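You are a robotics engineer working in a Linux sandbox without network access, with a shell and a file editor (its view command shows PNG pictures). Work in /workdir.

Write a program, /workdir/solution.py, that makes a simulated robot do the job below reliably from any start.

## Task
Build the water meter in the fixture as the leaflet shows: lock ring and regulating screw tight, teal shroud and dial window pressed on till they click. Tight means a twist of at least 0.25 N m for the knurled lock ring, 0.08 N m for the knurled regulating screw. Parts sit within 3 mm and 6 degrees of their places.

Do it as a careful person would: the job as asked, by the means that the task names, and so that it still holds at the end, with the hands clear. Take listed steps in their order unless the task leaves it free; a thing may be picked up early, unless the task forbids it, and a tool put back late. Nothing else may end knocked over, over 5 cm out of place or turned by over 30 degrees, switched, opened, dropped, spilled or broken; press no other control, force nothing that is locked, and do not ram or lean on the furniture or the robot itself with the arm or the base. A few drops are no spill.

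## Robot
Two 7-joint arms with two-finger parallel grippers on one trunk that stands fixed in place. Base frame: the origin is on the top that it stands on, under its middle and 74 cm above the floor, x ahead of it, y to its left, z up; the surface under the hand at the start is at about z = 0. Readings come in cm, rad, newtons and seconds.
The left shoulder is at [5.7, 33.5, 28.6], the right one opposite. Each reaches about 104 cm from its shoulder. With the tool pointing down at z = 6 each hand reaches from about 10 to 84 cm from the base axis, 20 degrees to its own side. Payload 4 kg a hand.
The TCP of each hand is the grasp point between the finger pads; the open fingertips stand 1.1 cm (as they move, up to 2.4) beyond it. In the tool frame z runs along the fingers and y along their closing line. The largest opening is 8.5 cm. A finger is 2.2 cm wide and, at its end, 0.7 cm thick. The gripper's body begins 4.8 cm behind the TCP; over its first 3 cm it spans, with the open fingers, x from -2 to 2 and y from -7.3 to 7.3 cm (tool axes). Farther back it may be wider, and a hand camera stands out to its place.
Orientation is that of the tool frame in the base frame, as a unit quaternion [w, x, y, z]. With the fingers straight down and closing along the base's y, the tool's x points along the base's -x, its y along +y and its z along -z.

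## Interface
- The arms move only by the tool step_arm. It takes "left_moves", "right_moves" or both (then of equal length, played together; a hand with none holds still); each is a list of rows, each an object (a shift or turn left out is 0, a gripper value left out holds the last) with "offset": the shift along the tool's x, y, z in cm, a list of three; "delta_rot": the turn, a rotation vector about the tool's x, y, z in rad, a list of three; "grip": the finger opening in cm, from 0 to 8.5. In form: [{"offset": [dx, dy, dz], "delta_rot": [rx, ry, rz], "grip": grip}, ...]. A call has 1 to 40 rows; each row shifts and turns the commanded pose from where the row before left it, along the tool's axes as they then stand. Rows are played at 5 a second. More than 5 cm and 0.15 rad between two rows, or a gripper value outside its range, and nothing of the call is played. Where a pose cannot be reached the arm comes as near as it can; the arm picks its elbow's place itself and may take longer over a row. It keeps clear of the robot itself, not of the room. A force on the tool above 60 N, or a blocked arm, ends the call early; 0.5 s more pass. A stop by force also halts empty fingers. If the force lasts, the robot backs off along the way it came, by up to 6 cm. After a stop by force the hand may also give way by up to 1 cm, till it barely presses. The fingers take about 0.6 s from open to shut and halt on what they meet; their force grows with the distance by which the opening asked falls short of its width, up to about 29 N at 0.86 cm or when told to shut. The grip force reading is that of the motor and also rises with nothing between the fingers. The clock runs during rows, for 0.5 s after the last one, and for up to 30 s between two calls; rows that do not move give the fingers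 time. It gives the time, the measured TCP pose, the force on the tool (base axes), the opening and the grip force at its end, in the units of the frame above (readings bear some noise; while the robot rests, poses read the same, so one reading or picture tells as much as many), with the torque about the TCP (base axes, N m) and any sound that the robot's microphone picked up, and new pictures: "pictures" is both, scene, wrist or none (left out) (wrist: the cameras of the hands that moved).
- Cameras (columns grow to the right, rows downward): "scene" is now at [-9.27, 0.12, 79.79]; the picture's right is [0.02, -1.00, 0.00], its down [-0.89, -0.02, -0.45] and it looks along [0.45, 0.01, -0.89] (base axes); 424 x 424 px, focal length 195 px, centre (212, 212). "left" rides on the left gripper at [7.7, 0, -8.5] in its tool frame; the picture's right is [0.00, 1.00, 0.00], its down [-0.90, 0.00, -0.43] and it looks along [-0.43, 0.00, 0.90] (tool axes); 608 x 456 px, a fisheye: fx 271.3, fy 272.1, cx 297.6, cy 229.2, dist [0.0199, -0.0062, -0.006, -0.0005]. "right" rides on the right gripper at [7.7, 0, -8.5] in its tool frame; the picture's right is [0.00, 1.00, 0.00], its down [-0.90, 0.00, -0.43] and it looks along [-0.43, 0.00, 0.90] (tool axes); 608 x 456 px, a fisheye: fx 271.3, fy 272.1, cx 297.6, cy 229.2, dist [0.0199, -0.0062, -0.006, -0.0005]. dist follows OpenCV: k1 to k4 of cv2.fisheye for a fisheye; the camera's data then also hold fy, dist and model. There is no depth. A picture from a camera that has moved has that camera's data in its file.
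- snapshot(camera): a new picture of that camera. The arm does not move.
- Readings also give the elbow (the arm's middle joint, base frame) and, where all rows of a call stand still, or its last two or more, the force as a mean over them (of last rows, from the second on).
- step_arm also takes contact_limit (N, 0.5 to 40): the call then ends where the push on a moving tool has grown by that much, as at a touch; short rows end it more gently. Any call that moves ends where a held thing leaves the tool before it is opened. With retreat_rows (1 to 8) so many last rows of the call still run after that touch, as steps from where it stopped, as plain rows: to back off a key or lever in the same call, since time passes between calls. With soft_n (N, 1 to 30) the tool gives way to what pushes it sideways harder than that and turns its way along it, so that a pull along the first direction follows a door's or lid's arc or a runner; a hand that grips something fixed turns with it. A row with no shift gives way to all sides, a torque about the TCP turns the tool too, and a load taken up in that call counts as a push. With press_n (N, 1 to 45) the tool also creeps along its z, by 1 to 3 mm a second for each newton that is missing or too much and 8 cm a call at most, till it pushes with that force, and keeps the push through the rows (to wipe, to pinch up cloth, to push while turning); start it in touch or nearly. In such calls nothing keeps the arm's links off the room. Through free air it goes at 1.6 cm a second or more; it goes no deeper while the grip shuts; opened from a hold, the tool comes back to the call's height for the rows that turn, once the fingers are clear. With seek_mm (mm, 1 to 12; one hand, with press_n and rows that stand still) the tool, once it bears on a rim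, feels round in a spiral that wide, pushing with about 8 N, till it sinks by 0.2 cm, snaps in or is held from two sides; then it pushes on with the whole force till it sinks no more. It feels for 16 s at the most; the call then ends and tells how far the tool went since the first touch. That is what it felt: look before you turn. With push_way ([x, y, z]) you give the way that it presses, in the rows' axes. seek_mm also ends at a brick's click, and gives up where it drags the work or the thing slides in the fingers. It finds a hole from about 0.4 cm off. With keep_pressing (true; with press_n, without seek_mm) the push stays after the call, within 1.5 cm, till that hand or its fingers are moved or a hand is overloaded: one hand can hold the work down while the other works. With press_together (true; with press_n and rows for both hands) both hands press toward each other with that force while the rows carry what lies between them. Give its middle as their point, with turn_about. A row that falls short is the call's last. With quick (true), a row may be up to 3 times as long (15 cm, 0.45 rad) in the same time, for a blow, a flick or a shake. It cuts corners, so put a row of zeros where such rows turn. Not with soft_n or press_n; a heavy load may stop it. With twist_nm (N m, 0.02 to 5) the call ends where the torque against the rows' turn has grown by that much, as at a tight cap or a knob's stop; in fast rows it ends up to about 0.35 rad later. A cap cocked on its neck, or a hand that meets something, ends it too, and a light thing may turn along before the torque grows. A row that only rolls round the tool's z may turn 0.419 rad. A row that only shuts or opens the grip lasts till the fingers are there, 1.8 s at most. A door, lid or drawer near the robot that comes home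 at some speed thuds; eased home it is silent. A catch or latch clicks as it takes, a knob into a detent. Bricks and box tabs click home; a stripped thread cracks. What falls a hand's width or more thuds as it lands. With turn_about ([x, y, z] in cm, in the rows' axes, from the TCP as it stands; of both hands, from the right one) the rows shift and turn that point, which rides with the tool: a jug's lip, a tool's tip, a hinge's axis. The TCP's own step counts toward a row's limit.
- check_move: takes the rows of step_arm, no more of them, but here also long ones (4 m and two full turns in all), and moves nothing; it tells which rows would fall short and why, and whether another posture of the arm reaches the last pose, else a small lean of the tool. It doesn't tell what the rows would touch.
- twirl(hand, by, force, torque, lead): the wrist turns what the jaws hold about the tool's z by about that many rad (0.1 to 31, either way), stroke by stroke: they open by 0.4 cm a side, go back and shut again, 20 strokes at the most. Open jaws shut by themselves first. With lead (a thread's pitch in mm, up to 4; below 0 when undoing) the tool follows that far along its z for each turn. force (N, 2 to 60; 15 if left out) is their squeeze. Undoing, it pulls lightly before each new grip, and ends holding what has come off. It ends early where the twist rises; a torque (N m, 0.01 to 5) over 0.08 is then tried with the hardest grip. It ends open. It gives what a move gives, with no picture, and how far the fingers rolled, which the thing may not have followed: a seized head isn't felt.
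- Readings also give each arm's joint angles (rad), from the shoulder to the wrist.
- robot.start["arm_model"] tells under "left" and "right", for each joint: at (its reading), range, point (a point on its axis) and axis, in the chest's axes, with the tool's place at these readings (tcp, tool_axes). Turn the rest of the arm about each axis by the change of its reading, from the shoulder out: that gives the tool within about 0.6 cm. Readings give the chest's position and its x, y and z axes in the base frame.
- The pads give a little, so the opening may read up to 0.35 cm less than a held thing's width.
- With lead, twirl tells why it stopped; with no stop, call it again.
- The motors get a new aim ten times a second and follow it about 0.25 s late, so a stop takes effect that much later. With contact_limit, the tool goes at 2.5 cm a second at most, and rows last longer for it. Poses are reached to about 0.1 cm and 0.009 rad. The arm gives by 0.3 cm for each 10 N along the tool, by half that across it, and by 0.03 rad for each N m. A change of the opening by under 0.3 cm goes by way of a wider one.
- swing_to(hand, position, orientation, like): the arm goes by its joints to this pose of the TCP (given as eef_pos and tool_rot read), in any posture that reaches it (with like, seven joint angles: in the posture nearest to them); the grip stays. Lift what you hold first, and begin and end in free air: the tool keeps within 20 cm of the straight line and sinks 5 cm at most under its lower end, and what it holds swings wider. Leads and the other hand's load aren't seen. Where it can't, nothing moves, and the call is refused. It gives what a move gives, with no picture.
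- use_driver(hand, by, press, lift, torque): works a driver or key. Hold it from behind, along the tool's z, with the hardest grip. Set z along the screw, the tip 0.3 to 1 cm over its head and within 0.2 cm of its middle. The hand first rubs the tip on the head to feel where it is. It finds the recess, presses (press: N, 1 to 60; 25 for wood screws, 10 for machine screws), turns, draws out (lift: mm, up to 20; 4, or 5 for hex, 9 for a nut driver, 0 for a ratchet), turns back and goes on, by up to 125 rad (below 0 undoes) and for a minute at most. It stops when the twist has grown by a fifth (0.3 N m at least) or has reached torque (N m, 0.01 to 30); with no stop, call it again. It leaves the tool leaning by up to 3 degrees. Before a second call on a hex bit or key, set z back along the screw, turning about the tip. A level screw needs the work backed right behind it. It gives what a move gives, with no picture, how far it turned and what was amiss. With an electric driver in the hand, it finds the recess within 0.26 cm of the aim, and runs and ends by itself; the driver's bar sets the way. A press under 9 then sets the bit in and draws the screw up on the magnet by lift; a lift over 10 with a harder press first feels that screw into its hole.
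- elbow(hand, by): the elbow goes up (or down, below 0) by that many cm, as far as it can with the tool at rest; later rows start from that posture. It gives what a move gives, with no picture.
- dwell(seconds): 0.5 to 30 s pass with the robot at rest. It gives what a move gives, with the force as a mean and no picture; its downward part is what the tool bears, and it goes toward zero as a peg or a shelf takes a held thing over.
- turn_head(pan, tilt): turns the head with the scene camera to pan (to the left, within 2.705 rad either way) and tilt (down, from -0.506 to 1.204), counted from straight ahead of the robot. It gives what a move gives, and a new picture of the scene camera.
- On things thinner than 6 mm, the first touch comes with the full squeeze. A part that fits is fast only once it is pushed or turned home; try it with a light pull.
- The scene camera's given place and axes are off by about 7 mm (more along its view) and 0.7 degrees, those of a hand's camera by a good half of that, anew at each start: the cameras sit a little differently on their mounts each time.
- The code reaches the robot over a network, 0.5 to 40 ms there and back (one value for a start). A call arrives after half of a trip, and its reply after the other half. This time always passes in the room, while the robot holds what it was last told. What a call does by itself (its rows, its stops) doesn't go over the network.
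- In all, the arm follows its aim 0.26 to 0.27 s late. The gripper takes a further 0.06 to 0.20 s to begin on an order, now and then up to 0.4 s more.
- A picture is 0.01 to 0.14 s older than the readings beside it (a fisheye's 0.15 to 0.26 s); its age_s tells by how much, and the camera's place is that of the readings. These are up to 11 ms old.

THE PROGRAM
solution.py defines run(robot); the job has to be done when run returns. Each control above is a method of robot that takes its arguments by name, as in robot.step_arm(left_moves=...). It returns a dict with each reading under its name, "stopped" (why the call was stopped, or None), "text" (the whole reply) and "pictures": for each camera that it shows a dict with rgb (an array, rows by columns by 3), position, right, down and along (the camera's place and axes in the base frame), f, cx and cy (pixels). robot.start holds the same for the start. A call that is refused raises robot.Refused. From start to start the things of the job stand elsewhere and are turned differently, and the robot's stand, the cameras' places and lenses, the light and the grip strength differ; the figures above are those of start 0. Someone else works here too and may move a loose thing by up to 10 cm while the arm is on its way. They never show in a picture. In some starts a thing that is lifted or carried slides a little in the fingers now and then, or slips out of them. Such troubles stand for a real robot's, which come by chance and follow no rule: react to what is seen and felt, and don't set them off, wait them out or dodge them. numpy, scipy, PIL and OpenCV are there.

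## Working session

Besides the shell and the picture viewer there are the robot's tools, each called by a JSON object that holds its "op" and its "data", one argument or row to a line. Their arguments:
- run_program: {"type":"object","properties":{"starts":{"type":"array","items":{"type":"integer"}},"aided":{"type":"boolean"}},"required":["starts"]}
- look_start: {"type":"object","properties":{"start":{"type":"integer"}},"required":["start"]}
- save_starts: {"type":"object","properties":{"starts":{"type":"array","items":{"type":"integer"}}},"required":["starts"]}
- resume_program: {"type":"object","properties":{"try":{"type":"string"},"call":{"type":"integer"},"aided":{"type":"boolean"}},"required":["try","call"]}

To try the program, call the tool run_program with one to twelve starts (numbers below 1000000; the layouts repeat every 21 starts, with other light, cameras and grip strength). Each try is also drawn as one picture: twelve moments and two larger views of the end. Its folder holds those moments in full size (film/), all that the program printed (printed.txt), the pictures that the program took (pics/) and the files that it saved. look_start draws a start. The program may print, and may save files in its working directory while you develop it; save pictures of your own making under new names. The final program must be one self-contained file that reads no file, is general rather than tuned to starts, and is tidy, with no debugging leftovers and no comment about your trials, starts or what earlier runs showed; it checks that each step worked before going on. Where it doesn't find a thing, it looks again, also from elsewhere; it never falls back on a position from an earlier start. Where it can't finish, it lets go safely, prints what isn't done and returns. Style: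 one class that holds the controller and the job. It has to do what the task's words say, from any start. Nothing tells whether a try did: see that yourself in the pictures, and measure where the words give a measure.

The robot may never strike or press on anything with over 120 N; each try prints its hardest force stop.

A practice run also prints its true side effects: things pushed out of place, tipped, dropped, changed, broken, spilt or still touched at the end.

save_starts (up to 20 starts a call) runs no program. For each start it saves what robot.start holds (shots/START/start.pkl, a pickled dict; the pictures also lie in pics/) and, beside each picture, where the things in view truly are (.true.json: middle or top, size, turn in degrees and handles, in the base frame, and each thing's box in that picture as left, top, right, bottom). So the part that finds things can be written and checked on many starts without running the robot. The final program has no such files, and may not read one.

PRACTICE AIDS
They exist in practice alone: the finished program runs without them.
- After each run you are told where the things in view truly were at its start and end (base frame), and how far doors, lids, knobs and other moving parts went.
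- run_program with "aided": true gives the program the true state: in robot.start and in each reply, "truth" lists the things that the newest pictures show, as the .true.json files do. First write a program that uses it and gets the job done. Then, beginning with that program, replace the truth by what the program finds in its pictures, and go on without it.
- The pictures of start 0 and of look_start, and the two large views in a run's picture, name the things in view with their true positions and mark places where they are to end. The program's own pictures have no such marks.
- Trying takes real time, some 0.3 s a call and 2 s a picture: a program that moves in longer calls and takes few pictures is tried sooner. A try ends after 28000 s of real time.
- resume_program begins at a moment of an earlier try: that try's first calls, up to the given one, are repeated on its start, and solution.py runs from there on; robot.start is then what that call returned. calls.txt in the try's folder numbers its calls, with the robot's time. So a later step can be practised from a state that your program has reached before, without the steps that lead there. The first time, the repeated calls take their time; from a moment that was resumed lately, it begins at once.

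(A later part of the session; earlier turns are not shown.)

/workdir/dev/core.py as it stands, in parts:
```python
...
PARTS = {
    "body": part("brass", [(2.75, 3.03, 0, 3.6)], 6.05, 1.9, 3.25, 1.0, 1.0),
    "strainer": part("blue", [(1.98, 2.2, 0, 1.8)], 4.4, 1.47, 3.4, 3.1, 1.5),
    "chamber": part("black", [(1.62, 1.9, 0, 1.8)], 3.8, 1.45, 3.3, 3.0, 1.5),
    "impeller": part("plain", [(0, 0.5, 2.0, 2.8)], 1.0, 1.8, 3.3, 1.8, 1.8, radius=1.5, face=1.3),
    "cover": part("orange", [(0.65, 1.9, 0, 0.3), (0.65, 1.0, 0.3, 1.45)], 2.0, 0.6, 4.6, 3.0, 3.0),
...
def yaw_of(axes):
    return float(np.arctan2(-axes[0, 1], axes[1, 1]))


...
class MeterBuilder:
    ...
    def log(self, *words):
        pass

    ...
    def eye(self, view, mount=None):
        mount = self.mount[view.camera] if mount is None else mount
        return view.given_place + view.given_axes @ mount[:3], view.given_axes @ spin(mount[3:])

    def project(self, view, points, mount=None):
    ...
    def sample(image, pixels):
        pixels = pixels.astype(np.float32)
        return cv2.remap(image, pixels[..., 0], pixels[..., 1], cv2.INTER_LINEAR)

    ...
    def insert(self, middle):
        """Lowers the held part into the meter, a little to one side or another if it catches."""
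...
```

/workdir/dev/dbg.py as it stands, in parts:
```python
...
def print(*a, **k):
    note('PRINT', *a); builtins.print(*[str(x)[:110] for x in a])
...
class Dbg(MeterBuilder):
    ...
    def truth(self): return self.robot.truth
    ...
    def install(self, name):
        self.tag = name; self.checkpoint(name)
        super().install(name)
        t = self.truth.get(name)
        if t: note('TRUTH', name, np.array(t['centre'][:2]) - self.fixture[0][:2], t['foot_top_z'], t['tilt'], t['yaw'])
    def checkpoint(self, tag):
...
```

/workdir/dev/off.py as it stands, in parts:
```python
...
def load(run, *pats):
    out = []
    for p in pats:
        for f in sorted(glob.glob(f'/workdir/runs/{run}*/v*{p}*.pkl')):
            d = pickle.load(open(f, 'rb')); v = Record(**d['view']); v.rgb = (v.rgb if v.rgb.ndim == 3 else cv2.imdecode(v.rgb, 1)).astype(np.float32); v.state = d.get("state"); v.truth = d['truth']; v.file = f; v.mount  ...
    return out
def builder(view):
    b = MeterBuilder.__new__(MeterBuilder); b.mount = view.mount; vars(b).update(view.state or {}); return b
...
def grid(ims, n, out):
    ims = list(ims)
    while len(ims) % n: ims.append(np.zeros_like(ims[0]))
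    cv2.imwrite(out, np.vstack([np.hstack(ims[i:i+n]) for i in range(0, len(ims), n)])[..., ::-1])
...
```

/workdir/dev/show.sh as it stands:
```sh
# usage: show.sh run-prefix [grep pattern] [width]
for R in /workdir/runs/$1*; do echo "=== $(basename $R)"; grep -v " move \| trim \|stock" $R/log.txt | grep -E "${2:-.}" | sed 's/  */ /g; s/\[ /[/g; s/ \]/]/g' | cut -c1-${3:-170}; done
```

{"op": "run_program", "data": {
  "starts": [21],
  "aided": true
}}

```text
start 21: the program ran to its end; ended at 399 s after 259 calls; force stops 0; side effects: none; picture: runs/029_start21/film.png
truly, at the start (base frame, cm): brass meter body middle [22.0, 31.8, 1.8], turned -113.0 degrees; blue strainer ring middle [35.0, 18.9, 0.9], turned -53.0 degrees; black measuring chamber middle [34.9, 26.6, 0.9], turned -83.0 degrees; white impeller middle [35.3, 34.0, 1.4], turned -101.0 degrees; orange chamber cover middle [42.7, 17.8, 0.7], turned -93.0 degrees; red seal ring middle [41.9, 33.7, 1.0], turned -99.0 degrees; brass sealing plate middle [19.2, -11.2, 0.7], turned -78.0 degrees; steel shield ring middle [22.2, -22.2, 0.5], turned -79.0 degrees; dial register middle [37.7, -4.0, 1.6], turned -96.0 degrees; knurled lock ring middle [33.4, -31.2, 1.1], turned -78.0 degrees; teal shroud middle [30.9, -12.1, 1.4], turned -93.0 degrees; white dial window middle [49.2, -12.0, 0.7], turned -64.0 degrees; knurled regulating screw middle [42.0, -24.0, 1.8], turned -90.0 degrees; leaflet middle [57.7, 18.2, 13.3], turned -91.0 degrees
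truly, at the end (base frame, cm): brass meter body middle [27.6, 5.0, 2.8], turned -90.0 degrees; blue strainer ring middle [27.6, 5.1, 2.4], turned -63.0 degrees; black measuring chamber middle [27.6, 5.2, 2.4], turned -105.0 degrees; white impeller middle [35.3, 34.0, 1.4], turned -101.0 degrees; orange chamber cover middle [42.7, 17.8, 0.7], turned -93.0 degrees; red seal ring middle [41.9, 33.7, 1.0], turned -99.0 degrees; brass sealing plate middle [19.2, -11.2, 0.7], turned -78.0 degrees; steel shield ring middle [22.2, -22.2, 0.5], turned -79.0 degrees; dial register middle [37.7, -4.0, 1.6], turned -96.0 degrees; knurled lock ring middle [33.4, -31.2, 1.1], turned -78.0 degrees; teal shroud middle [30.9, -12.1, 1.4], turned -93.0 degrees; white dial window middle [49.2, -12.0, 0.7], turned -64.0 degrees; knurled regulating screw middle [42.0, -24.0, 1.8], turned -90.0 degrees
the right hand did not get where it should (stopped in row 10 (right hand): the held thing left the tool; the 
the left hand did not get where it should (stopped in row 11 (left hand): the held thing left the tool; the co
FAILED Trouble('the chamber was not found')
built 2 time 399.1
```

```bash
cd /workdir; sh dev/show.sh 029 | sed -n 8,60p; grep -B3 "PRINT the .* hand did" runs/029_start21/log.txt | cut -c1-200
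```

```text
[107 #66] boss ends [0.73, 0.32]
[107 #66] rail 0.363 [41.99 34.07 0.]
CHECKPOINT body 66
[124 #70] boss ends [0.72, 0.33]
[124 #70] spot body 0.656 0.0 [22.05 31.82 0.] 0.476
[134 #78] gripped body 6.07 42.5 [-0.01 -0.02 0.09]
[135 #80] held body [-0.01 -0.02 3.88] 0.475 [-0.03 -0.04 0.]
PRINT the right hand did not get where it should (stopped in row 10 (right hand): the held thing left the tool; the commanded pose is now the measured one)
[145 #89] boss ends [0.46, 0.0]
[145 #89] spot body 0.764 0.0 [21.33 26.34 0.] 0.72
[149 #93] boss ends [0.37, 0.67]
[149 #93] spot body 0.663 0.0 [21.36 26.34 0.] 0.546
[152 #97] boss ends [0.27, 0.62]
[152 #97] spot body 0.639 0.0 [21.35 26.34 0.] 0.503
[161 #104] gripped body 6.07 42.5 [-0. 0.02 0.08]
[162 #106] held body [0.02 -0. 3.87] 0.508 [0.01 0.03 0.]
[167 #110] hold body 0.022 0.446 0.508 6.07
[178 #115] lowered body [0.05 0.03 0.] [-0.6, -0.1, -2.5] 6.07
[190 #127] host body [0.06 0.03 1.] 0.559
[190 #127] inspect body [-0.06 0.01 -0.04] 0.869 0.603 or [-0.03 -0.04 0.22] 0.581 0.534
TRUTH body [0.09 -0.02] [1.0, 4.6] 0 -90.0
CHECKPOINT strainer 127
[202 #132] spot strainer 0.795 0.0 [34.95 18.95 0.] 0.953
[211 #138] gripped strainer 4.32 42.7 [-0.02 0.02 0.02]
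[212 #140] held strainer [0.03 0. 3.69] 0.73 [-0. -0.01 0.]
[216 #144] hold strainer 0.023 0.628 0.73 4.32
[221 #146] lowered strainer [-0.03 0.04 0.03] [0.4, -0.3, 0.7] 4.32
[233 #158] host body [0.04 0.01 1.] 0.541
[233 #158] inspect strainer [0.01 0.08 -0.04] 0.317 0.691 or [0.04 0.05 0.48] 3.255 0.62
TRUTH strainer [0.09 0.08] [1.5, 3.3] 0 -70.0
CHECKPOINT chamber 158
[238 #162] spot chamber 0.598 0.0 [34.9 26.63 0.] 0.756
[250 #172] gripped chamber 3.72 41.8 [-0.05 0.09 0.07]
[251 #174] held chamber [0.07 -0.01 3.8] 0.734 [0.01 0.05 0.]
PRINT the left hand did not get where it should (stopped in row 11 (left hand): the held thing left the tool; the commanded pose is now the measured one)
[271 #184] not spotted chamber 0
[302 #209] leaflet 0.713 [-0.12 -0.38 0.]
[302 #209] rail 0.364 [41.97 34.05 0.]
[358 #234] leaflet 0.734 [0.12 -0.12 0.]
[358 #234] rail 0.395 [41.9 34.04 0.]
[399 #259] leaflet 0.713 [0.12 0.12 0.]
[399 #259] rail 0.402 [41.98 33.97 0.]
Traceback (most recent call last):
 File "solution.py", line 1309, in run
 try: b.build()
 ~~~~~~~^^
 File "solution.py", line 1242, in build
 self.install(name)
 ~~~~~~~~~~~~^^^^^^
 File "solution.py", line 1287, in install
 super().install(name)
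 ~~~~~~~~~~~~~~~^^^^^^
 File "solution.py", line 1225, in install
[135 #80] held body [-0.01 -0.02  3.88] 0.475 [-0.03 -0.04  0.  ]
[136 #81] move right [22.05 31.82  5.79] miss [0.01 0.04 0.05] [ 0.28 -0.06  0.07] F [0.2, -0.1, -4.0] None
[139 #82] move right [27.53  5.03  9.98] miss [-2.15  9.91  0.37] [  0.85  -0.57 -29.11] F [0.9, -0.8, -0.4] stopped in row 10 (right hand): the held thing left the tool; the comm
PRINT the right hand did not get where it should (stopped in row 10 (right hand): the held thing left the tool; the commanded pose is now the measured one)
--
[251 #174] held chamber [ 0.07 -0.01  3.8 ] 0.734 [0.01 0.05 0.  ]
[252 #175] move left [34.9  26.63  5.73] miss [-0.06  0.04 -0.01] [ 0.26  0.11 -0.05] F [-0.6, 0.1, 1.0] None
[255 #176] move left [27.53  5.09  9.9 ] miss [ 0.02  0.03 -0.06] [ 0.    0.   -0.67] F [-0.1, -0.6, 0.3] stopped in row 11 (left hand): the held thing left the tool; the comma
PRINT the left hand did not get where it should (stopped in row 11 (left hand): the held thing left the tool; the commanded pose is now the measured one)
```

{"op": "run_program", "data": {
  "starts": [43,55],
  "aided": true
}}

```text
start 43: the program ran to its end; ended at 870 s after 591 calls; force stops 0; side effects: dm lens is still touched; picture: runs/030_start43/film.png
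truly, at the start (base frame, cm): brass meter body middle [19.3, 30.9, 1.8], turned -68.0 degrees; blue strainer ring middle [36.6, 19.6, 0.9], turned -113.0 degrees; black measuring chamber middle [30.0, 26.1, 0.9], turned -100.0 degrees; white impeller middle [35.9, 28.3, 1.4], turned -100.0 degrees; orange chamber cover middle [43.5, 24.1, 0.7], turned -66.0 degrees; red seal ring middle [42.5, 34.5, 1.0], turned -111.0 degrees; brass sealing plate middle [25.2, -11.9, 0.7], turned -68.0 degrees; steel shield ring middle [16.4, -20.5, 0.5], turned -81.0 degrees; dial register middle [37.2, -4.1, 1.6], turned -116.0 degrees; knurled lock ring middle [30.4, -32.3, 1.1], turned -57.0 degrees; teal shroud middle [25.1, -21.0, 1.4], turned -81.0 degrees; white dial window middle [43.1, -16.5, 0.7], turned -90.0 degrees; knurled regulating screw middle [42.0, -24.0, 1.8], turned -90.0 degrees; leaflet middle [58.5, -3.3, 13.3], turned -93.0 degrees
truly, at the end (base frame, cm): brass meter body middle [27.6, 5.0, 2.8], turned -90.0 degrees; dial register middle [27.7, 5.0, 7.0], turned -91.0 degrees; knurled lock ring middle [27.6, 5.0, 5.1], turned -56.0 degrees; teal shroud middle [27.9, 4.9, 7.7], turned -65.0 degrees; white dial window middle [28.0, 4.9, 9.3], turned -144.0 degrees; knurled regulating screw middle [27.6, 11.1, 5.0], turned -121.0 degrees; leaflet middle [58.5, -3.3, 13.3], turned -93.0 degrees
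the screw does not go in
FAILED Trouble('the right hand did not get where it should (out of reach)')
built 12 time 870.3

start 55: the program ran to its end; ended at 791 s after 540 calls; force stops 0; side effects: none; picture: runs/030_start55/film.png
truly, at the start (base frame, cm): brass meter body middle [27.1, -21.0, 1.8], turned -38.0 degrees; blue strainer ring middle [35.7, -8.8, 0.9], turned -21.0 degrees; black measuring chamber middle [25.0, 0.9, 0.9], turned -2.0 degrees; white impeller middle [23.4, -8.7, 1.4], turned 21.0 degrees; orange chamber cover middle [41.6, 3.6, 0.7], turned -16.0 degrees; red seal ring middle [17.3, 4.4, 0.6], turned 6.0 degrees; brass sealing plate middle [58.1, -17.4, 0.7], turned 4.0 degrees; steel shield ring middle [75.8, -9.1, 0.5], turned 1.0 degrees; dial register middle [66.4, -1.9, 1.6], turned 9.0 degrees; knurled lock ring middle [76.4, -21.2, 1.1], turned -15.0 degrees; teal shroud middle [66.3, -10.6, 1.4], turned 10.0 degrees; white dial window middle [58.6, 4.5, 0.7], turned -10.0 degrees; knurled regulating screw middle [79.0, 7.0, 1.8], turned 0.0 degrees; leaflet middle [53.5, 21.6, 13.3], turned 0.0 degrees
truly, at the end (base frame, cm): brass meter body middle [49.9, -7.5, 2.8], turned 1.0 degrees; white impeller middle [50.0, -7.6, 3.2], turned -25.0 degrees; orange chamber cover middle [49.9, -7.6, 3.7], turned -36.0 degrees; brass sealing plate middle [49.9, -7.6, 4.3], turned 15.0 degrees; steel shield ring middle [49.8, -7.6, 4.5], turned 29.0 degrees; dial register middle [49.9, -7.5, 6.8], turned -1.0 degrees; knurled lock ring middle [49.9, -7.5, 5.0], turned -23.0 degrees; teal shroud middle [49.9, -7.5, 7.5], turned 20.0 degrees; white dial window middle [49.9, -7.5, 9.2], turned -10.0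 degrees; knurled regulating screw middle [79.0, 7.0, 1.8], turned 0.0 degrees; leaflet middle [53.5, 21.6, 13.3], turned 0.0 degrees
the fingers did not get the impeller
FAILED Trouble('the right hand did not get where it should (out of reach)')
built 11 time 790.8
```

```bash
cd /workdir; sh dev/show.sh 030_start43 "lowered|inspect|TRUTH|PRINT|press|hold |twirl lock|boss|>>" | cut -c1-150; grep " move " runs/030_start43/log.txt | tail -3 | cut -c1-200
```

```text
=== 030_start43
[106 #66] boss ends [0.31, 0.66]
[123 #70] boss ends [0.27, 0.67]
[140 #85] hold body 0.008 0.449 0.466 6.1
[151 #90] lowered body [-0.04 0.02 0.] [-0.1, -1.0, -3.0] 6.1
[163 #102] inspect body [-0.05 0.03 -0.05] 0.827 0.613 or [-0.01 -0.05 0.26] 1.448 0.482
TRUTH body [-0.01 0.08] [1.0, 4.6] 0 -90.0
[190 #120] hold strainer 0.03 0.504 0.657 4.33
[196 #125] lowered strainer [-0.03 0.04 0.12] [-0.7, 0.2, 0.1] 4.33
[208 #137] inspect strainer [-0.01 -0.03 -0.09] 0.279 0.594 or [0.07 -0.07 0.43] 9.445 0.619
TRUTH strainer [-0.01 -0.02] [1.5, 3.3] 0 -136.0
[230 #157] hold chamber -0.007 0.561 0.659 3.71
[235 #159] lowered chamber [-0. -0.09 -0.01] [-0.4, -0.1, 1.0] 3.71
[247 #171] inspect chamber [0.01 -0.01 -0.05] 0.103 0.705 or [-0.08 0.19 0.34] 13.732 0.583
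TRUTH chamber [-0.01 0.08] [1.5, 3.3] 0 -142.0
[268 #189] hold impeller 0.764 0.52 0.65 0.94
[277 #194] lowered impeller [0.2 -0.01 -0.5] [-0.4, -0.1, 0.3] 0.94
[289 #206] inspect impeller [0.13 0.13 -0.12] 0.179 0.611 or [-0.19 0.19 -0.02] 9.797 0.449
TRUTH impeller [0.09 0.28] [1.8, 4.6] 0 -141.0
[307 #220] hold cover 0.009 0.516 0.429 1.79
[313 #223] lowered cover [-0.07 -0.01 -0.01] [0.3, -0.3, 0.2] 1.79
[326 #235] inspect cover [-0.09 -0. 0.05] 0.553 0.61 or [-0.08 0.01 0.06] 1.288 0.619
TRUTH cover [-0.21 0.08] [3.0, 4.5] 0 -107.0
[359 #261] hold seal 0.026 0.944 0.972 5.07
[362 #263] lowered seal [0.03 0.02 0.12] [0.3, -0.5, 0.8] 5.07
[374 #275] inspect seal [0. 0.14 -0.09] 3.521 1.0 or [-0.01 0.13 -0.09] 3.25 1.0
TRUTH seal [-0.11 0.08] [3.4, 3.7] 0 -114.0
[400 #292] hold plate 0.1 0.527 0.527 2.74
[405 #295] lowered plate [-0.04 -0.01 0.01] [0.8, 0.5, 0.8] 2.74
[418 #307] inspect plate [-0.08 0.03 -0.07] 0.825 0.683 or [-0.03 -0.09 0.16] 2.203 0.649
TRUTH plate [-0.11 0.08] [3.7, 5.0] 0 -58.0
[448 #325] hold shield 0.066 0.664 0.574 4.0
[455 #330] lowered shield [0.02 -0.06 -0.04] [-0.3, -0.2, 0.7] 4.0
[467 #342] inspect shield [-0.01 -0.07 -0.09] 0.451 0.5 or [0.07 -0.01 0.1] 5.528 0.402
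TRUTH shield [-0.11 -0.02] [4.0, 5.0] 0 -71.0
[491 #361] hold lock 0.034 0.599 0.578 6.0
[497 #366] lowered lock [0.06 -0.07 0.02] [1.5, -0.3, -3.2] 6.0
[546 #368] twirl lock 0 [0.03 0.06 -0.34] going
[596 #369] twirl lock 1 [0.08 0.06 -0.35] the twist at the wrist rose to the torque asked for
[606 #379] inspect lock [0. 0.03 -0.07] 0.577 0.558 or [0.02 -0. 0.01] 1.646 0.501
TRUTH lock [-0.01 0.08] [4.0, 6.1] 0 -56.0
[626 #396] hold register 0.012 0.326 0.337 5.04
[632 #399] lowered register [-0.05 0.01 -0.02] [0.7, -0.3, 0.8] 5.04
[644 #411] inspect register [-0.05 -0.02 -0.14] 0.429 0.67 or [-0.34 -0.07 0.03] 12.504 0.517
TRUTH register [-0.11 -0.02] [5.2, 8.4] 0 -90.0
[664 #426] hold shroud 0.019 0.548 0.491 5.97
 >> 428 step_arm ['heard: snap']
[672 #428] lowered shroud [0.05 -0.03 -0.16] [1.6, 0.1, 0.6] 5.97
[688 #437] pressed shroud 0.012 ['snap']
[696 #445] inspect shroud [0.01 0. -0.07] 0.664 0.664 or [0.02 0. -0.07] 0.846 0.65
TRUTH shroud [-0.01 0.08] [6.1, 8.9] 0 -61.0
[727 #466] hold window 0.002 0.784 0.753 5.73
 >> 471 step_arm ['heard: snap']
[733 #471] lowered window [0.07 -0.01 -0.11] [-0.6, 0.3, 0.4] 5.73
[750 #481] pressed window -0.024 ['snap']
[758 #489] inspect window [0.01 -0.07 -0.01] 0.148 0.749 or [0.01 -0.07 -0.01] 0.328 0.743
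TRUTH window [-0.01 0.08] [8.5, 9.8] 0 -140.0
[767 #497] boss [-0.12 0.02 1.] 0.627
[788 #514] hold screw 0.026 0.694 0.8 1.69
[793 #519] lowered screw [-0.03 0.02 0.5] [-0.6, 1.3, 0.4] 1.69
[795 #522] hold screw 0.023 0.667 0.8 1.69
[798 #526] lowered screw [-0.02 -0.05 0.56] [1.0, 1.1, 0.7] 1.69
[801 #529] hold screw 0.025 0.694 0.8 1.69
[804 #532] lowered screw [0.1 0.03 0.54] [-0.2, 0.9, 0.1] 1.69
[806 #535] hold screw 0.023 0.667 0.8 1.69
[810 #540] lowered screw [-0.07 0.08 0.52] [-0.2, 0.5, 1.4] 1.69
[813 #543] hold screw 0.03 0.667 0.8 1.69
[816 #546] lowered screw [0.05 0.12 0.45] [0.3, 0.4, 0.4] 1.69
[818 #549] hold screw 0.028 0.694 0.8 1.69
[821 #551] lowered screw [-0. -0.07 0.56] [-0.4, 0.2, 1.2] 1.69
PRINT the screw does not go in
[864 #586] hold screw 0.009 0.703 0.757 1.69
[867 #588] lowered screw [0.07 -0.05 0.06] [0.4, -0.8, -0.7] 1.69
 >> 591 step_arm ['heard: pop']
PRINT FAILED Trouble('the right hand did not get where it should (out of reach)')
PRINT built 12 time 870.3
[867 #588] move right [27.35 11.22  6.85] miss [ 0.07 -0.05  0.51] [-0.1  -0.17 -0.32] F [0.4, -0.8, -0.7] stopped in row 6 (right hand): the force on the tool changed by as muc
[868 #589] move right [27.42 11.17  7.4 ] miss [ 0.    0.   -0.04] [0. 0. 0.] F [0.5, -0.7, 0.2] None
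[870 #591] move right [27.42 11.17  7.38] miss [-0.39  0.32  0.51] [0.23 0.35 0.02] F [-6.4, 4.2, 5.1] None
```

```bash
cd /workdir; sh dev/show.sh 030_start55 "lowered|inspect|TRUTH|PRINT|press|put down|twirl lock|boss|>>|impeller" | cut -c1-150; grep " move " runs/030_start55/log.txt | tail -3 | cut -c1-200
```

```text
=== 030_start55
 >> 5 elbow ['right hand out of reach, approached as far as the arm can: row 1']
[95 #66] boss ends [0.34, 0.77]
[114 #70] boss ends [0.29, 0.74]
[137 #83] lowered body [-0. 0.02 0.01] [-0.2, -0.8, -3.2] 6.07
[151 #95] inspect body [-0.04 -0.01 -0.1] 0.09 0.598 or [-0. 0.04 0.23] 0.902 0.49
TRUTH body [0. 0.02] [1.0, 4.6] 0 0.0
[177 #116] lowered strainer [-0.01 -0.01 0.08] [0.0, 0.0, 2.5] 4.33
[189 #128] inspect strainer [-0.05 0. -0.05] 0.413 0.72 or [-0.02 -0.01 0.35] 0.654 0.605
TRUTH strainer [-0.1 0.02] [1.5, 3.3] 0 -44.0
[218 #150] lowered chamber [-0.05 0.03 -0.04] [0.2, 0.4, 0.0] 3.77
[230 #162] inspect chamber [-0.02 -0.07 -0.05] 0.242 0.764 or [-0.21 0.05 0.31] 13.273 0.65
TRUTH chamber [-0.1 -0.08] [1.5, 3.3] 0 -33.0
CHECKPOINT impeller 162
[237 #166] spot impeller 0.583 0.0 [23.46 -8.63 0.] 0.711
[246 #173] gripped impeller 0.02 17.6 [0.01 0.04 0.04]
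PRINT the fingers did not get the impeller
[252 #180] spot impeller 0.555 0.0 [16.52 -2.13 0.] 0.822
[255 #184] spot impeller 0.382 0.0 [16.38 -2.06 0.] 0.644
[265 #192] gripped impeller 0.99 23.2 [0.07 0.05 0.08]
[266 #194] held impeller [0.1 0.03 4.31] 0.63 [0.09 0.14 0.]
[272 #198] hold impeller 0.811 0.6 0.63 0.99
[280 #203] lowered impeller [-0.05 -0.05 -0.4] [-0.1, 0.1, 0.1] 0.99
[293 #215] inspect impeller [-0.11 -0.1 -0.07] 0.246 0.6 or [0.11 -0.38 0.12] 4.615 0.578
TRUTH impeller [-0.2 -0.18] [1.8, 4.6] 0 -26.0
[319 #234] lowered cover [0.01 0.01 0.01] [0.3, 0.1, 0.7] 1.98
[330 #246] inspect cover [0. -0.03 -0.02] 0.827 0.595 or [-0.03 0.01 0.37] 9.637 0.527
TRUTH cover [0. 0.02] [3.0, 4.5] 0 -36.0
[363 #271] lowered seal [-0.03 0.02 0.04] [-0.5, 0.1, 1.3] 5.16
[375 #283] inspect seal [-0.06 0.11 -0.06] 3.928 1.0 or [-0.07 0.11 -0.06] 4.369 1.0
TRUTH seal [-0.1 0.02] [3.4, 3.7] 0 16.0
[399 #302] lowered plate [0.05 0. -0.15] [0.0, -0.1, 0.2] 2.74
[411 #314] inspect plate [0.05 0.1 -0.06] 0.297 0.674 or [0.04 0. 0.23] 3.874 0.536
TRUTH plate [-0.1 0.12] [3.7, 5.0] 0 14.0
[436 #334] put down shield [73.12 -14.4 0.] [73.12 -14.42 -0.03]
[469 #364] lowered shield [0.08 0. -0.06] [-0.6, -0.1, -0.4] 4.02
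[480 #376] inspect shield [-0.12 -0.13 -0.16] 0.372 0.703 or [-0.04 -0.05 0.05] 3.474 0.623
TRUTH shield [-0.1 -0.08] [4.0, 5.0] 0 28.0
[504 #392] put down lock [67.12 -20.4 0.] [67.18 -20.34 0.02]
[532 #418] lowered lock [0.02 -0.01 0.] [0.3, 0.3, -2.6] 5.96
[582 #420] twirl lock 0 [-0.04 -0.05 -0.18] going
[622 #421] twirl lock 1 [-0.02 -0.01 -0.25] the twist at the wrist rose to the torque asked for
[637 #431] inspect lock [-0.08 -0.03 -0.11] 0.379 0.685 or [-0.04 -0.06 -0.05] 1.048 0.635
TRUTH lock [0. 0.02] [4.0, 6.1] 0 -23.0
[663 #451] lowered register [0.06 0.02 0.49] [0.1, -0.6, -0.1] 5.04
[671 #457] lowered register [-0.07 0.08 -0.15] [-0.7, 0.1, 0.8] 5.04
[683 #469] inspect register [-0.04 -0.01 -0.21] 0.394 0.789 or [0.03 0.02 -0.03] 2.211 0.531
TRUTH register [-0.1 0.02] [5.2, 8.4] 0 -1.0
 >> 489 step_arm ['heard: snap']
[712 #489] lowered shroud [0.11 0.03 -0.18] [0.2, 1.0, -0.1] 5.84
[730 #499] pressed shroud 0.022 ['snap']
[737 #507] inspect shroud [-0. -0.02 -0.12] 0.517 0.729 or [0. -0.03 -0.09] 0.629 0.687
TRUTH shroud [-0.1 0.02] [6.1, 8.9] 0 20.0
 >> 526 step_arm ['heard: snap, pop']
[762 #526] lowered window [-0.05 0.03 -0.11] [-0.9, -0.3, 0.1] 5.82
[779 #535] pressed window -0.014 ['snap', 'pop']
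 if self.press(name, force) < 0.2 and self.heard[-1:] in (["snap"], ["click"]):
 File "solution.py", line 1123, in press
PRINT FAILED Trouble('the right hand did not get where it should (out of reach)')
PRINT built 11 time 790.8
[781 #537] move right [49.91 -7.53 13.99] miss [-0.1  -0.01 -0.04] [ 0.1  -0.17 -0.17] F [-0.5, -0.4, 0.7] None
[789 #539] move right [49.91 -7.53 11.39] miss [ 0.06 -0.04  0.55] [ 0.1  -0.17 -0.17] F [-2.2, -2.6, 10.3] None
[791 #540] move right [49.91 -7.53 13.99] miss [ 0.03  0.03 -0.63] [ 0.1  -0.17 -0.17] F [-0.4, 0.4, 0.2] None
```

```bash
cd /workdir; ls runs/030_start43/film; grep -n "twirl\|swing" runs/030_start43/calls.txt | head -3; sed -n '519p;588p;591p' runs/030_start43/calls.txt | cut -c1-400; cat > /tmp/a.py <<'E'
import sys; sys.path.insert(0,'/workdir/dev')
from off import *
vs=load('030_start43','screw_check'); ims=[]
for v in (vs[1],vs[-1]):
    print(v.file, v.tool[0], np.degrees(yaw_of(v.tool[1]))); ims.append(v.rgb.astype(np.uint8))
grid(ims,2,'pics/a.png')
E
python /tmp/a.py
```

```text
00_0s.png
01_27s.png
02_53s.png
03_95s.png
04_133s.png
05_194s.png
06_246s.png
07_343s.png
08_431s.png
09_663s.png
10_779s.png
11_870s.png
368:368 545.9 s twirl
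369:369 595.8 s twirl
519 792.7 s step_arm
588 867.0 s step_arm
591 870.3 s step_arm
/workdir/runs/030_start43/v084_screw_check_hold.pkl [27.45 11.22  8.5 ] 179.77013079579214
/workdir/runs/030_start43/v092_screw_check_hold.pkl [27.31 11.24  9.36] -60.51282447855908
```

View /workdir/runs/030_start43/film.png

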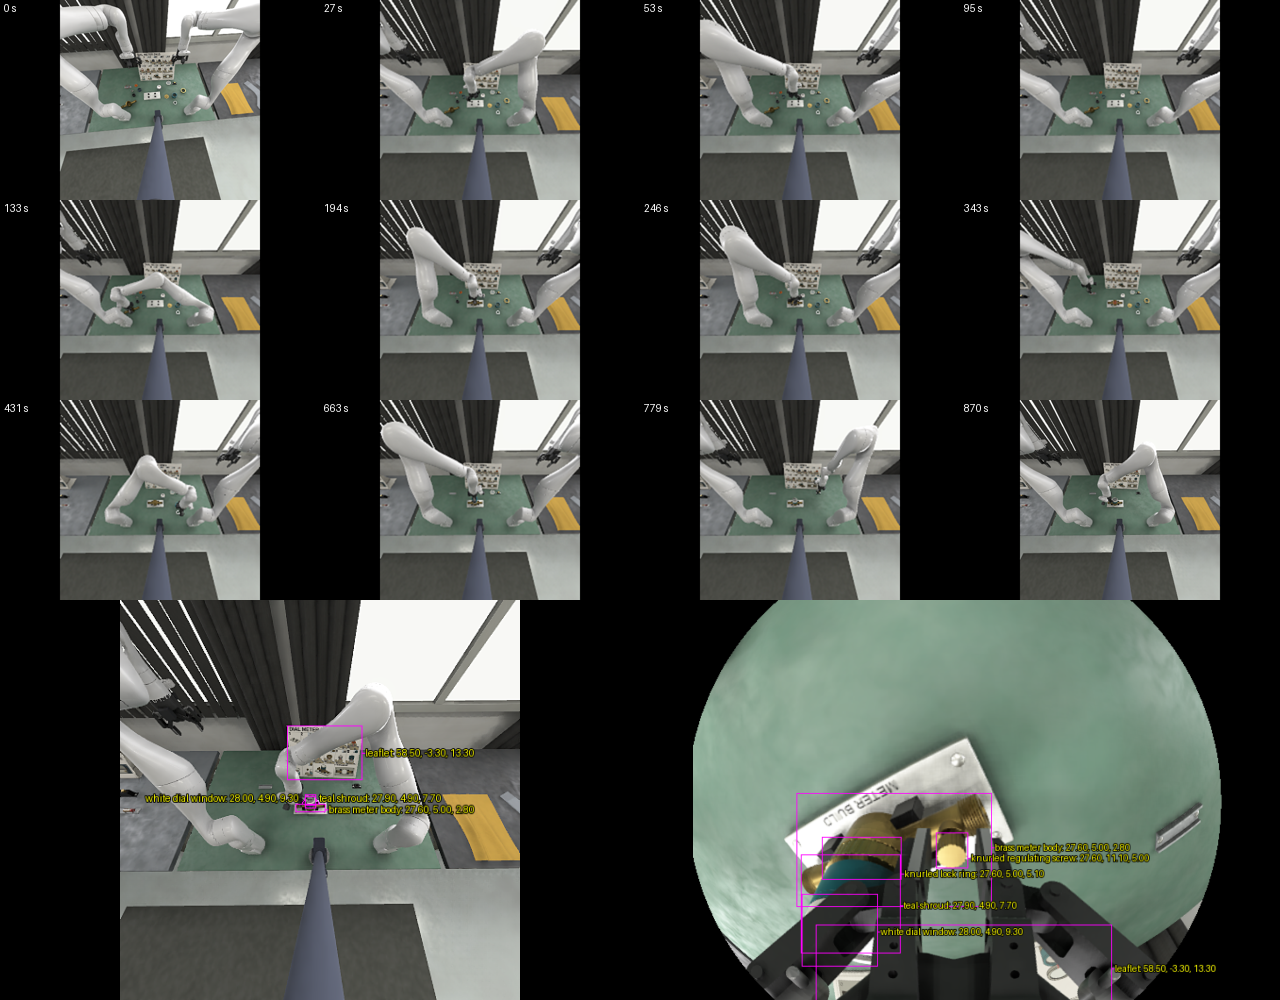

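```bash
cd /workdir; cat > dev/rz.py <<'E'
import sys, os; sys.path.insert(0,'/workdir/dev')
from off import *
runs = [os.path.basename(r) for r in sorted(glob.glob('/workdir/runs/02[4569]_*') + glob.glob('/workdir/runs/03*'))]
ims = []
for name, part in PARTS.items():
    if name == 'seal': continue
    rs = np.arange(0.1, 3.3, 0.02); zs = np.arange(-0.3, 4.0, 0.04); ang = np.linspace(0, 2*np.pi, 48, endpoint=False)
    R, Z, A = np.meshgrid(rs, zs, ang, indexing='xy'); acc = 0; cnt = 0
    for run in runs:
        for v in load(run, name + '_above', name + '_approach', name + '_pick'):
            t = v.truth[name]
            if t['tilt'] > 2: continue
            b = builder(v); c = np.array([*t['centre'][:2], t['foot_top_z'][0]]); e = b.eye(v)[0] - c; a0 = np.arctan2(e[1], e[0])
            if np.linalg.norm(e) > 24: continue
            P = c + np.stack([R*np.cos(A+a0), R*np.sin(A+a0), Z], -1); px = b.project(v, P).reshape(len(zs), -1, 2)
            g = np.log(cv2.GaussianBlur(v.rgb, (0, 0), .5) + 25); gx, gy = np.gradient(g, axis=1), np.gradient(g, axis=0)
            px4 = px.reshape(R.shape + (2,)); tn = np.roll(px4, 1, 2) - np.roll(px4, -1, 2); tn /= np.linalg.norm(tn, axis=-1, keepdims=True)
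            G = b.sample(gx, px).reshape(R.shape + (3,)) * tn[..., 1:] - b.sample(gy, px).reshape(R.shape + (3,)) * tn[..., :1]
            s = np.linalg.norm(G, axis=-1); s = s / (s + 0.1)
            acc = acc + s; cnt += 1
    m = (acc / cnt); im = np.dstack([m[..., np.cos(ang) > 0.1].mean(-1), m.mean(-1), m[..., np.cos(ang) < -0.1].mean(-1)])
    from scipy.ndimage import maximum_filter
    out = []
    for k, lab in ((1, 'all'), (0, 'near'), (2, 'far')):
        f = im[..., k]; pk = np.argwhere((f == maximum_filter(f, (11, 11))) & (f > 0.55 * f.max()))
        pk = sorted(pk.tolist(), key=lambda p: -f[p[0], p[1]])[:5]
        out.append(lab + ' ' + ' '.join(f'({rs[j]:.2f},{zs[i]:.2f}):{f[i,j]:.2f}' for i, j in pk))
    print(name, cnt, part.rings, *out, sep='\n    ' if 0 else ' | ')
    im = cv2.resize((np.clip(im / im.max(), 0, 1) ** 2.5 * 255).astype(np.uint8)[::-1], (400, 430)).copy()
    for i, o, l, h in part.rings:
        cv2.rectangle(im, (int((i-.1)/3.2*400), int(430-(h+.3)/4.3*430)), (int((o-.1)/3.2*400), int(430-(l+.3)/4.3*430)), (255, 255, 0), 1)
    cv2.putText(im, name, (5, 20), 0, .6, (255, 255, 0), 1); ims.append(im)
grid(ims, 4, 'pics/a.png')
E
python dev/rz.py
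```

```text
body | 22 | [(2.75, 3.03, 0, 3.6)] | all (2.98,3.54):0.71 (2.72,2.66):0.70 (2.28,2.14):0.69 (2.76,3.58):0.65 (2.14,0.66):0.55 | near (2.96,3.42):0.76 (2.22,1.94):0.63 (2.76,3.54):0.63 (2.24,1.14):0.60 (2.30,2.58):0.57 | far (2.64,2.78):0.79 (2.22,2.26):0.78 (2.96,3.58):0.68 (2.76,3.58):0.67 (2.86,1.62):0.64
strainer | 19 | [(1.98, 2.2, 0, 1.8)] | all (1.94,1.74):0.78 (2.08,-0.14):0.58 (1.80,0.54):0.57 (2.20,0.30):0.55 (0.10,3.86):0.54 | near (1.94,1.70):0.76 (2.18,1.70):0.65 (1.92,0.90):0.65 (2.12,-0.02):0.63 (0.10,3.86):0.56 | far (1.94,1.78):0.80 (2.04,-0.06):0.55 (0.16,3.78):0.54 (0.32,3.50):0.53 (2.40,-0.06):0.49
chamber | 19 | [(1.62, 1.9, 0, 1.8)] | all (0.32,0.34):0.86 (1.64,1.70):0.72 (0.10,-0.30):0.63 (0.10,0.94):0.61 (1.80,-0.14):0.59 | near (0.32,0.34):0.86 (1.88,0.14):0.67 (1.64,1.70):0.62 (0.10,1.06):0.60 (1.62,1.02):0.57 | far (0.32,0.34):0.86 (1.62,1.70):0.82 (1.20,2.54):0.69 (1.68,0.14):0.56 (0.32,3.98):0.53
impeller | 19 | [(0, 0.5, 2.0, 2.8)] | all (0.30,1.14):0.58 (0.10,0.62):0.58 (0.44,-0.30):0.55 (0.70,2.26):0.51 (0.46,2.66):0.51 | near (0.40,1.54):0.78 (0.46,2.62):0.58 (0.42,-0.30):0.56 (0.62,1.30):0.55 (0.10,-0.22):0.47 | far (0.10,0.50):0.57 (0.46,-0.30):0.54 (0.90,-0.10):0.52 (0.78,0.26):0.52 (0.10,-0.30):0.46
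cover | 17 | [(0.65, 1.9, 0, 0.3), (0.65, 1.0, 0.3, 1.45)] | all (0.62,1.46):0.83 (0.36,0.82):0.69 (1.92,0.50):0.65 (0.82,1.06):0.64 (0.10,0.26):0.64 | near (0.60,1.38):0.84 (1.90,0.46):0.69 (0.92,1.26):0.68 (0.10,2.70):0.62 (0.92,0.42):0.59 | far (0.64,1.42):0.83 (0.10,2.46):0.70 (0.52,0.42):0.67 (0.10,0.02):0.65 (1.92,0.50):0.61
plate | 15 | [(0, 2.6, 0, 0.3), (0, 1.35, 0.3, 1.3)] | all (2.56,0.26):0.59 (1.36,1.02):0.55 (1.68,1.78):0.43 | near (1.24,0.74):0.74 (1.38,0.34):0.67 (1.16,-0.26):0.66 (2.56,0.10):0.62 | far (2.56,0.30):0.57 (1.26,1.22):0.44 (0.22,3.98):0.37 (1.28,2.42):0.35
shield | 18 | [(1.46, 2.05, 0, 1.0)] | all (1.46,0.82):0.83 (2.04,0.94):0.78 (1.82,0.10):0.58 (1.98,-0.18):0.54 (1.70,1.58):0.53 | near (1.48,0.90):0.82 (2.04,0.90):0.80 (2.00,-0.10):0.59 (0.10,3.38):0.52 (1.90,2.14):0.49 | far (1.46,0.82):0.85 (2.02,0.98):0.78 (0.12,3.14):0.57
lock | 16 | [(2.2, 3.0, 0.7, 2.1)] | all (2.14,1.90):0.79 (3.00,2.02):0.64 (2.98,0.70):0.47 (2.10,0.14):0.46 (2.30,-0.22):0.46 | near (2.16,1.94):0.76 (3.00,1.98):0.69 (3.02,0.82):0.61 | far (2.16,1.86):0.83 (2.98,2.06):0.61 (2.14,0.06):0.60
register | 15 | [(0, 2.53, 0.9, 3.2)] | all (2.54,3.02):0.69 (2.34,3.30):0.63 (0.22,0.94):0.49 (0.12,2.18):0.48 (0.10,1.38):0.48 | near (2.54,3.06):0.63 (2.54,0.94):0.63 (2.38,3.42):0.54 (0.20,0.90):0.50 (0.16,2.30):0.49 | far (2.46,3.14):0.75 (0.16,2.10):0.50 (0.42,1.54):0.48 (0.10,1.18):0.47 (0.26,0.86):0.47
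shroud | 15 | [(2.34, 3.0, 0, 2.8)] | all (2.30,2.66):0.79 (2.88,-0.30):0.55 (2.96,2.78):0.55 (2.74,1.94):0.50 (2.34,0.66):0.47 | near (2.30,2.62):0.76 (2.96,0.02):0.63 (2.96,2.70):0.61 (1.42,0.10):0.44 (1.26,-0.30):0.43 | far (2.34,2.62):0.81 (2.62,0.14):0.62 (2.96,2.78):0.51
window | 15 | [(2.38, 2.92, 0.3, 1.3)] | all (2.94,1.30):0.77 (2.38,1.30):0.76 (2.92,0.42):0.58 (2.54,1.94):0.50 (2.74,-0.18):0.48 | near (2.94,1.34):0.75 (2.34,1.18):0.75 (2.94,0.50):0.73 (2.74,2.46):0.46 | far (2.92,1.30):0.78 (2.38,1.26):0.78 (3.28,-0.10):0.51 (0.76,3.70):0.50 (1.74,3.02):0.49
screw | 16 | [(0, 0.85, 0.5, 1.7)] | all (0.86,1.62):0.83 (0.10,-0.26):0.55 (1.68,-0.02):0.47 | near (0.86,1.66):0.86 (0.84,0.54):0.65 (0.12,-0.10):0.61 (0.10,3.26):0.49 | far (0.86,1.62):0.81 (0.10,-0.30):0.54 (0.10,2.98):0.52
```

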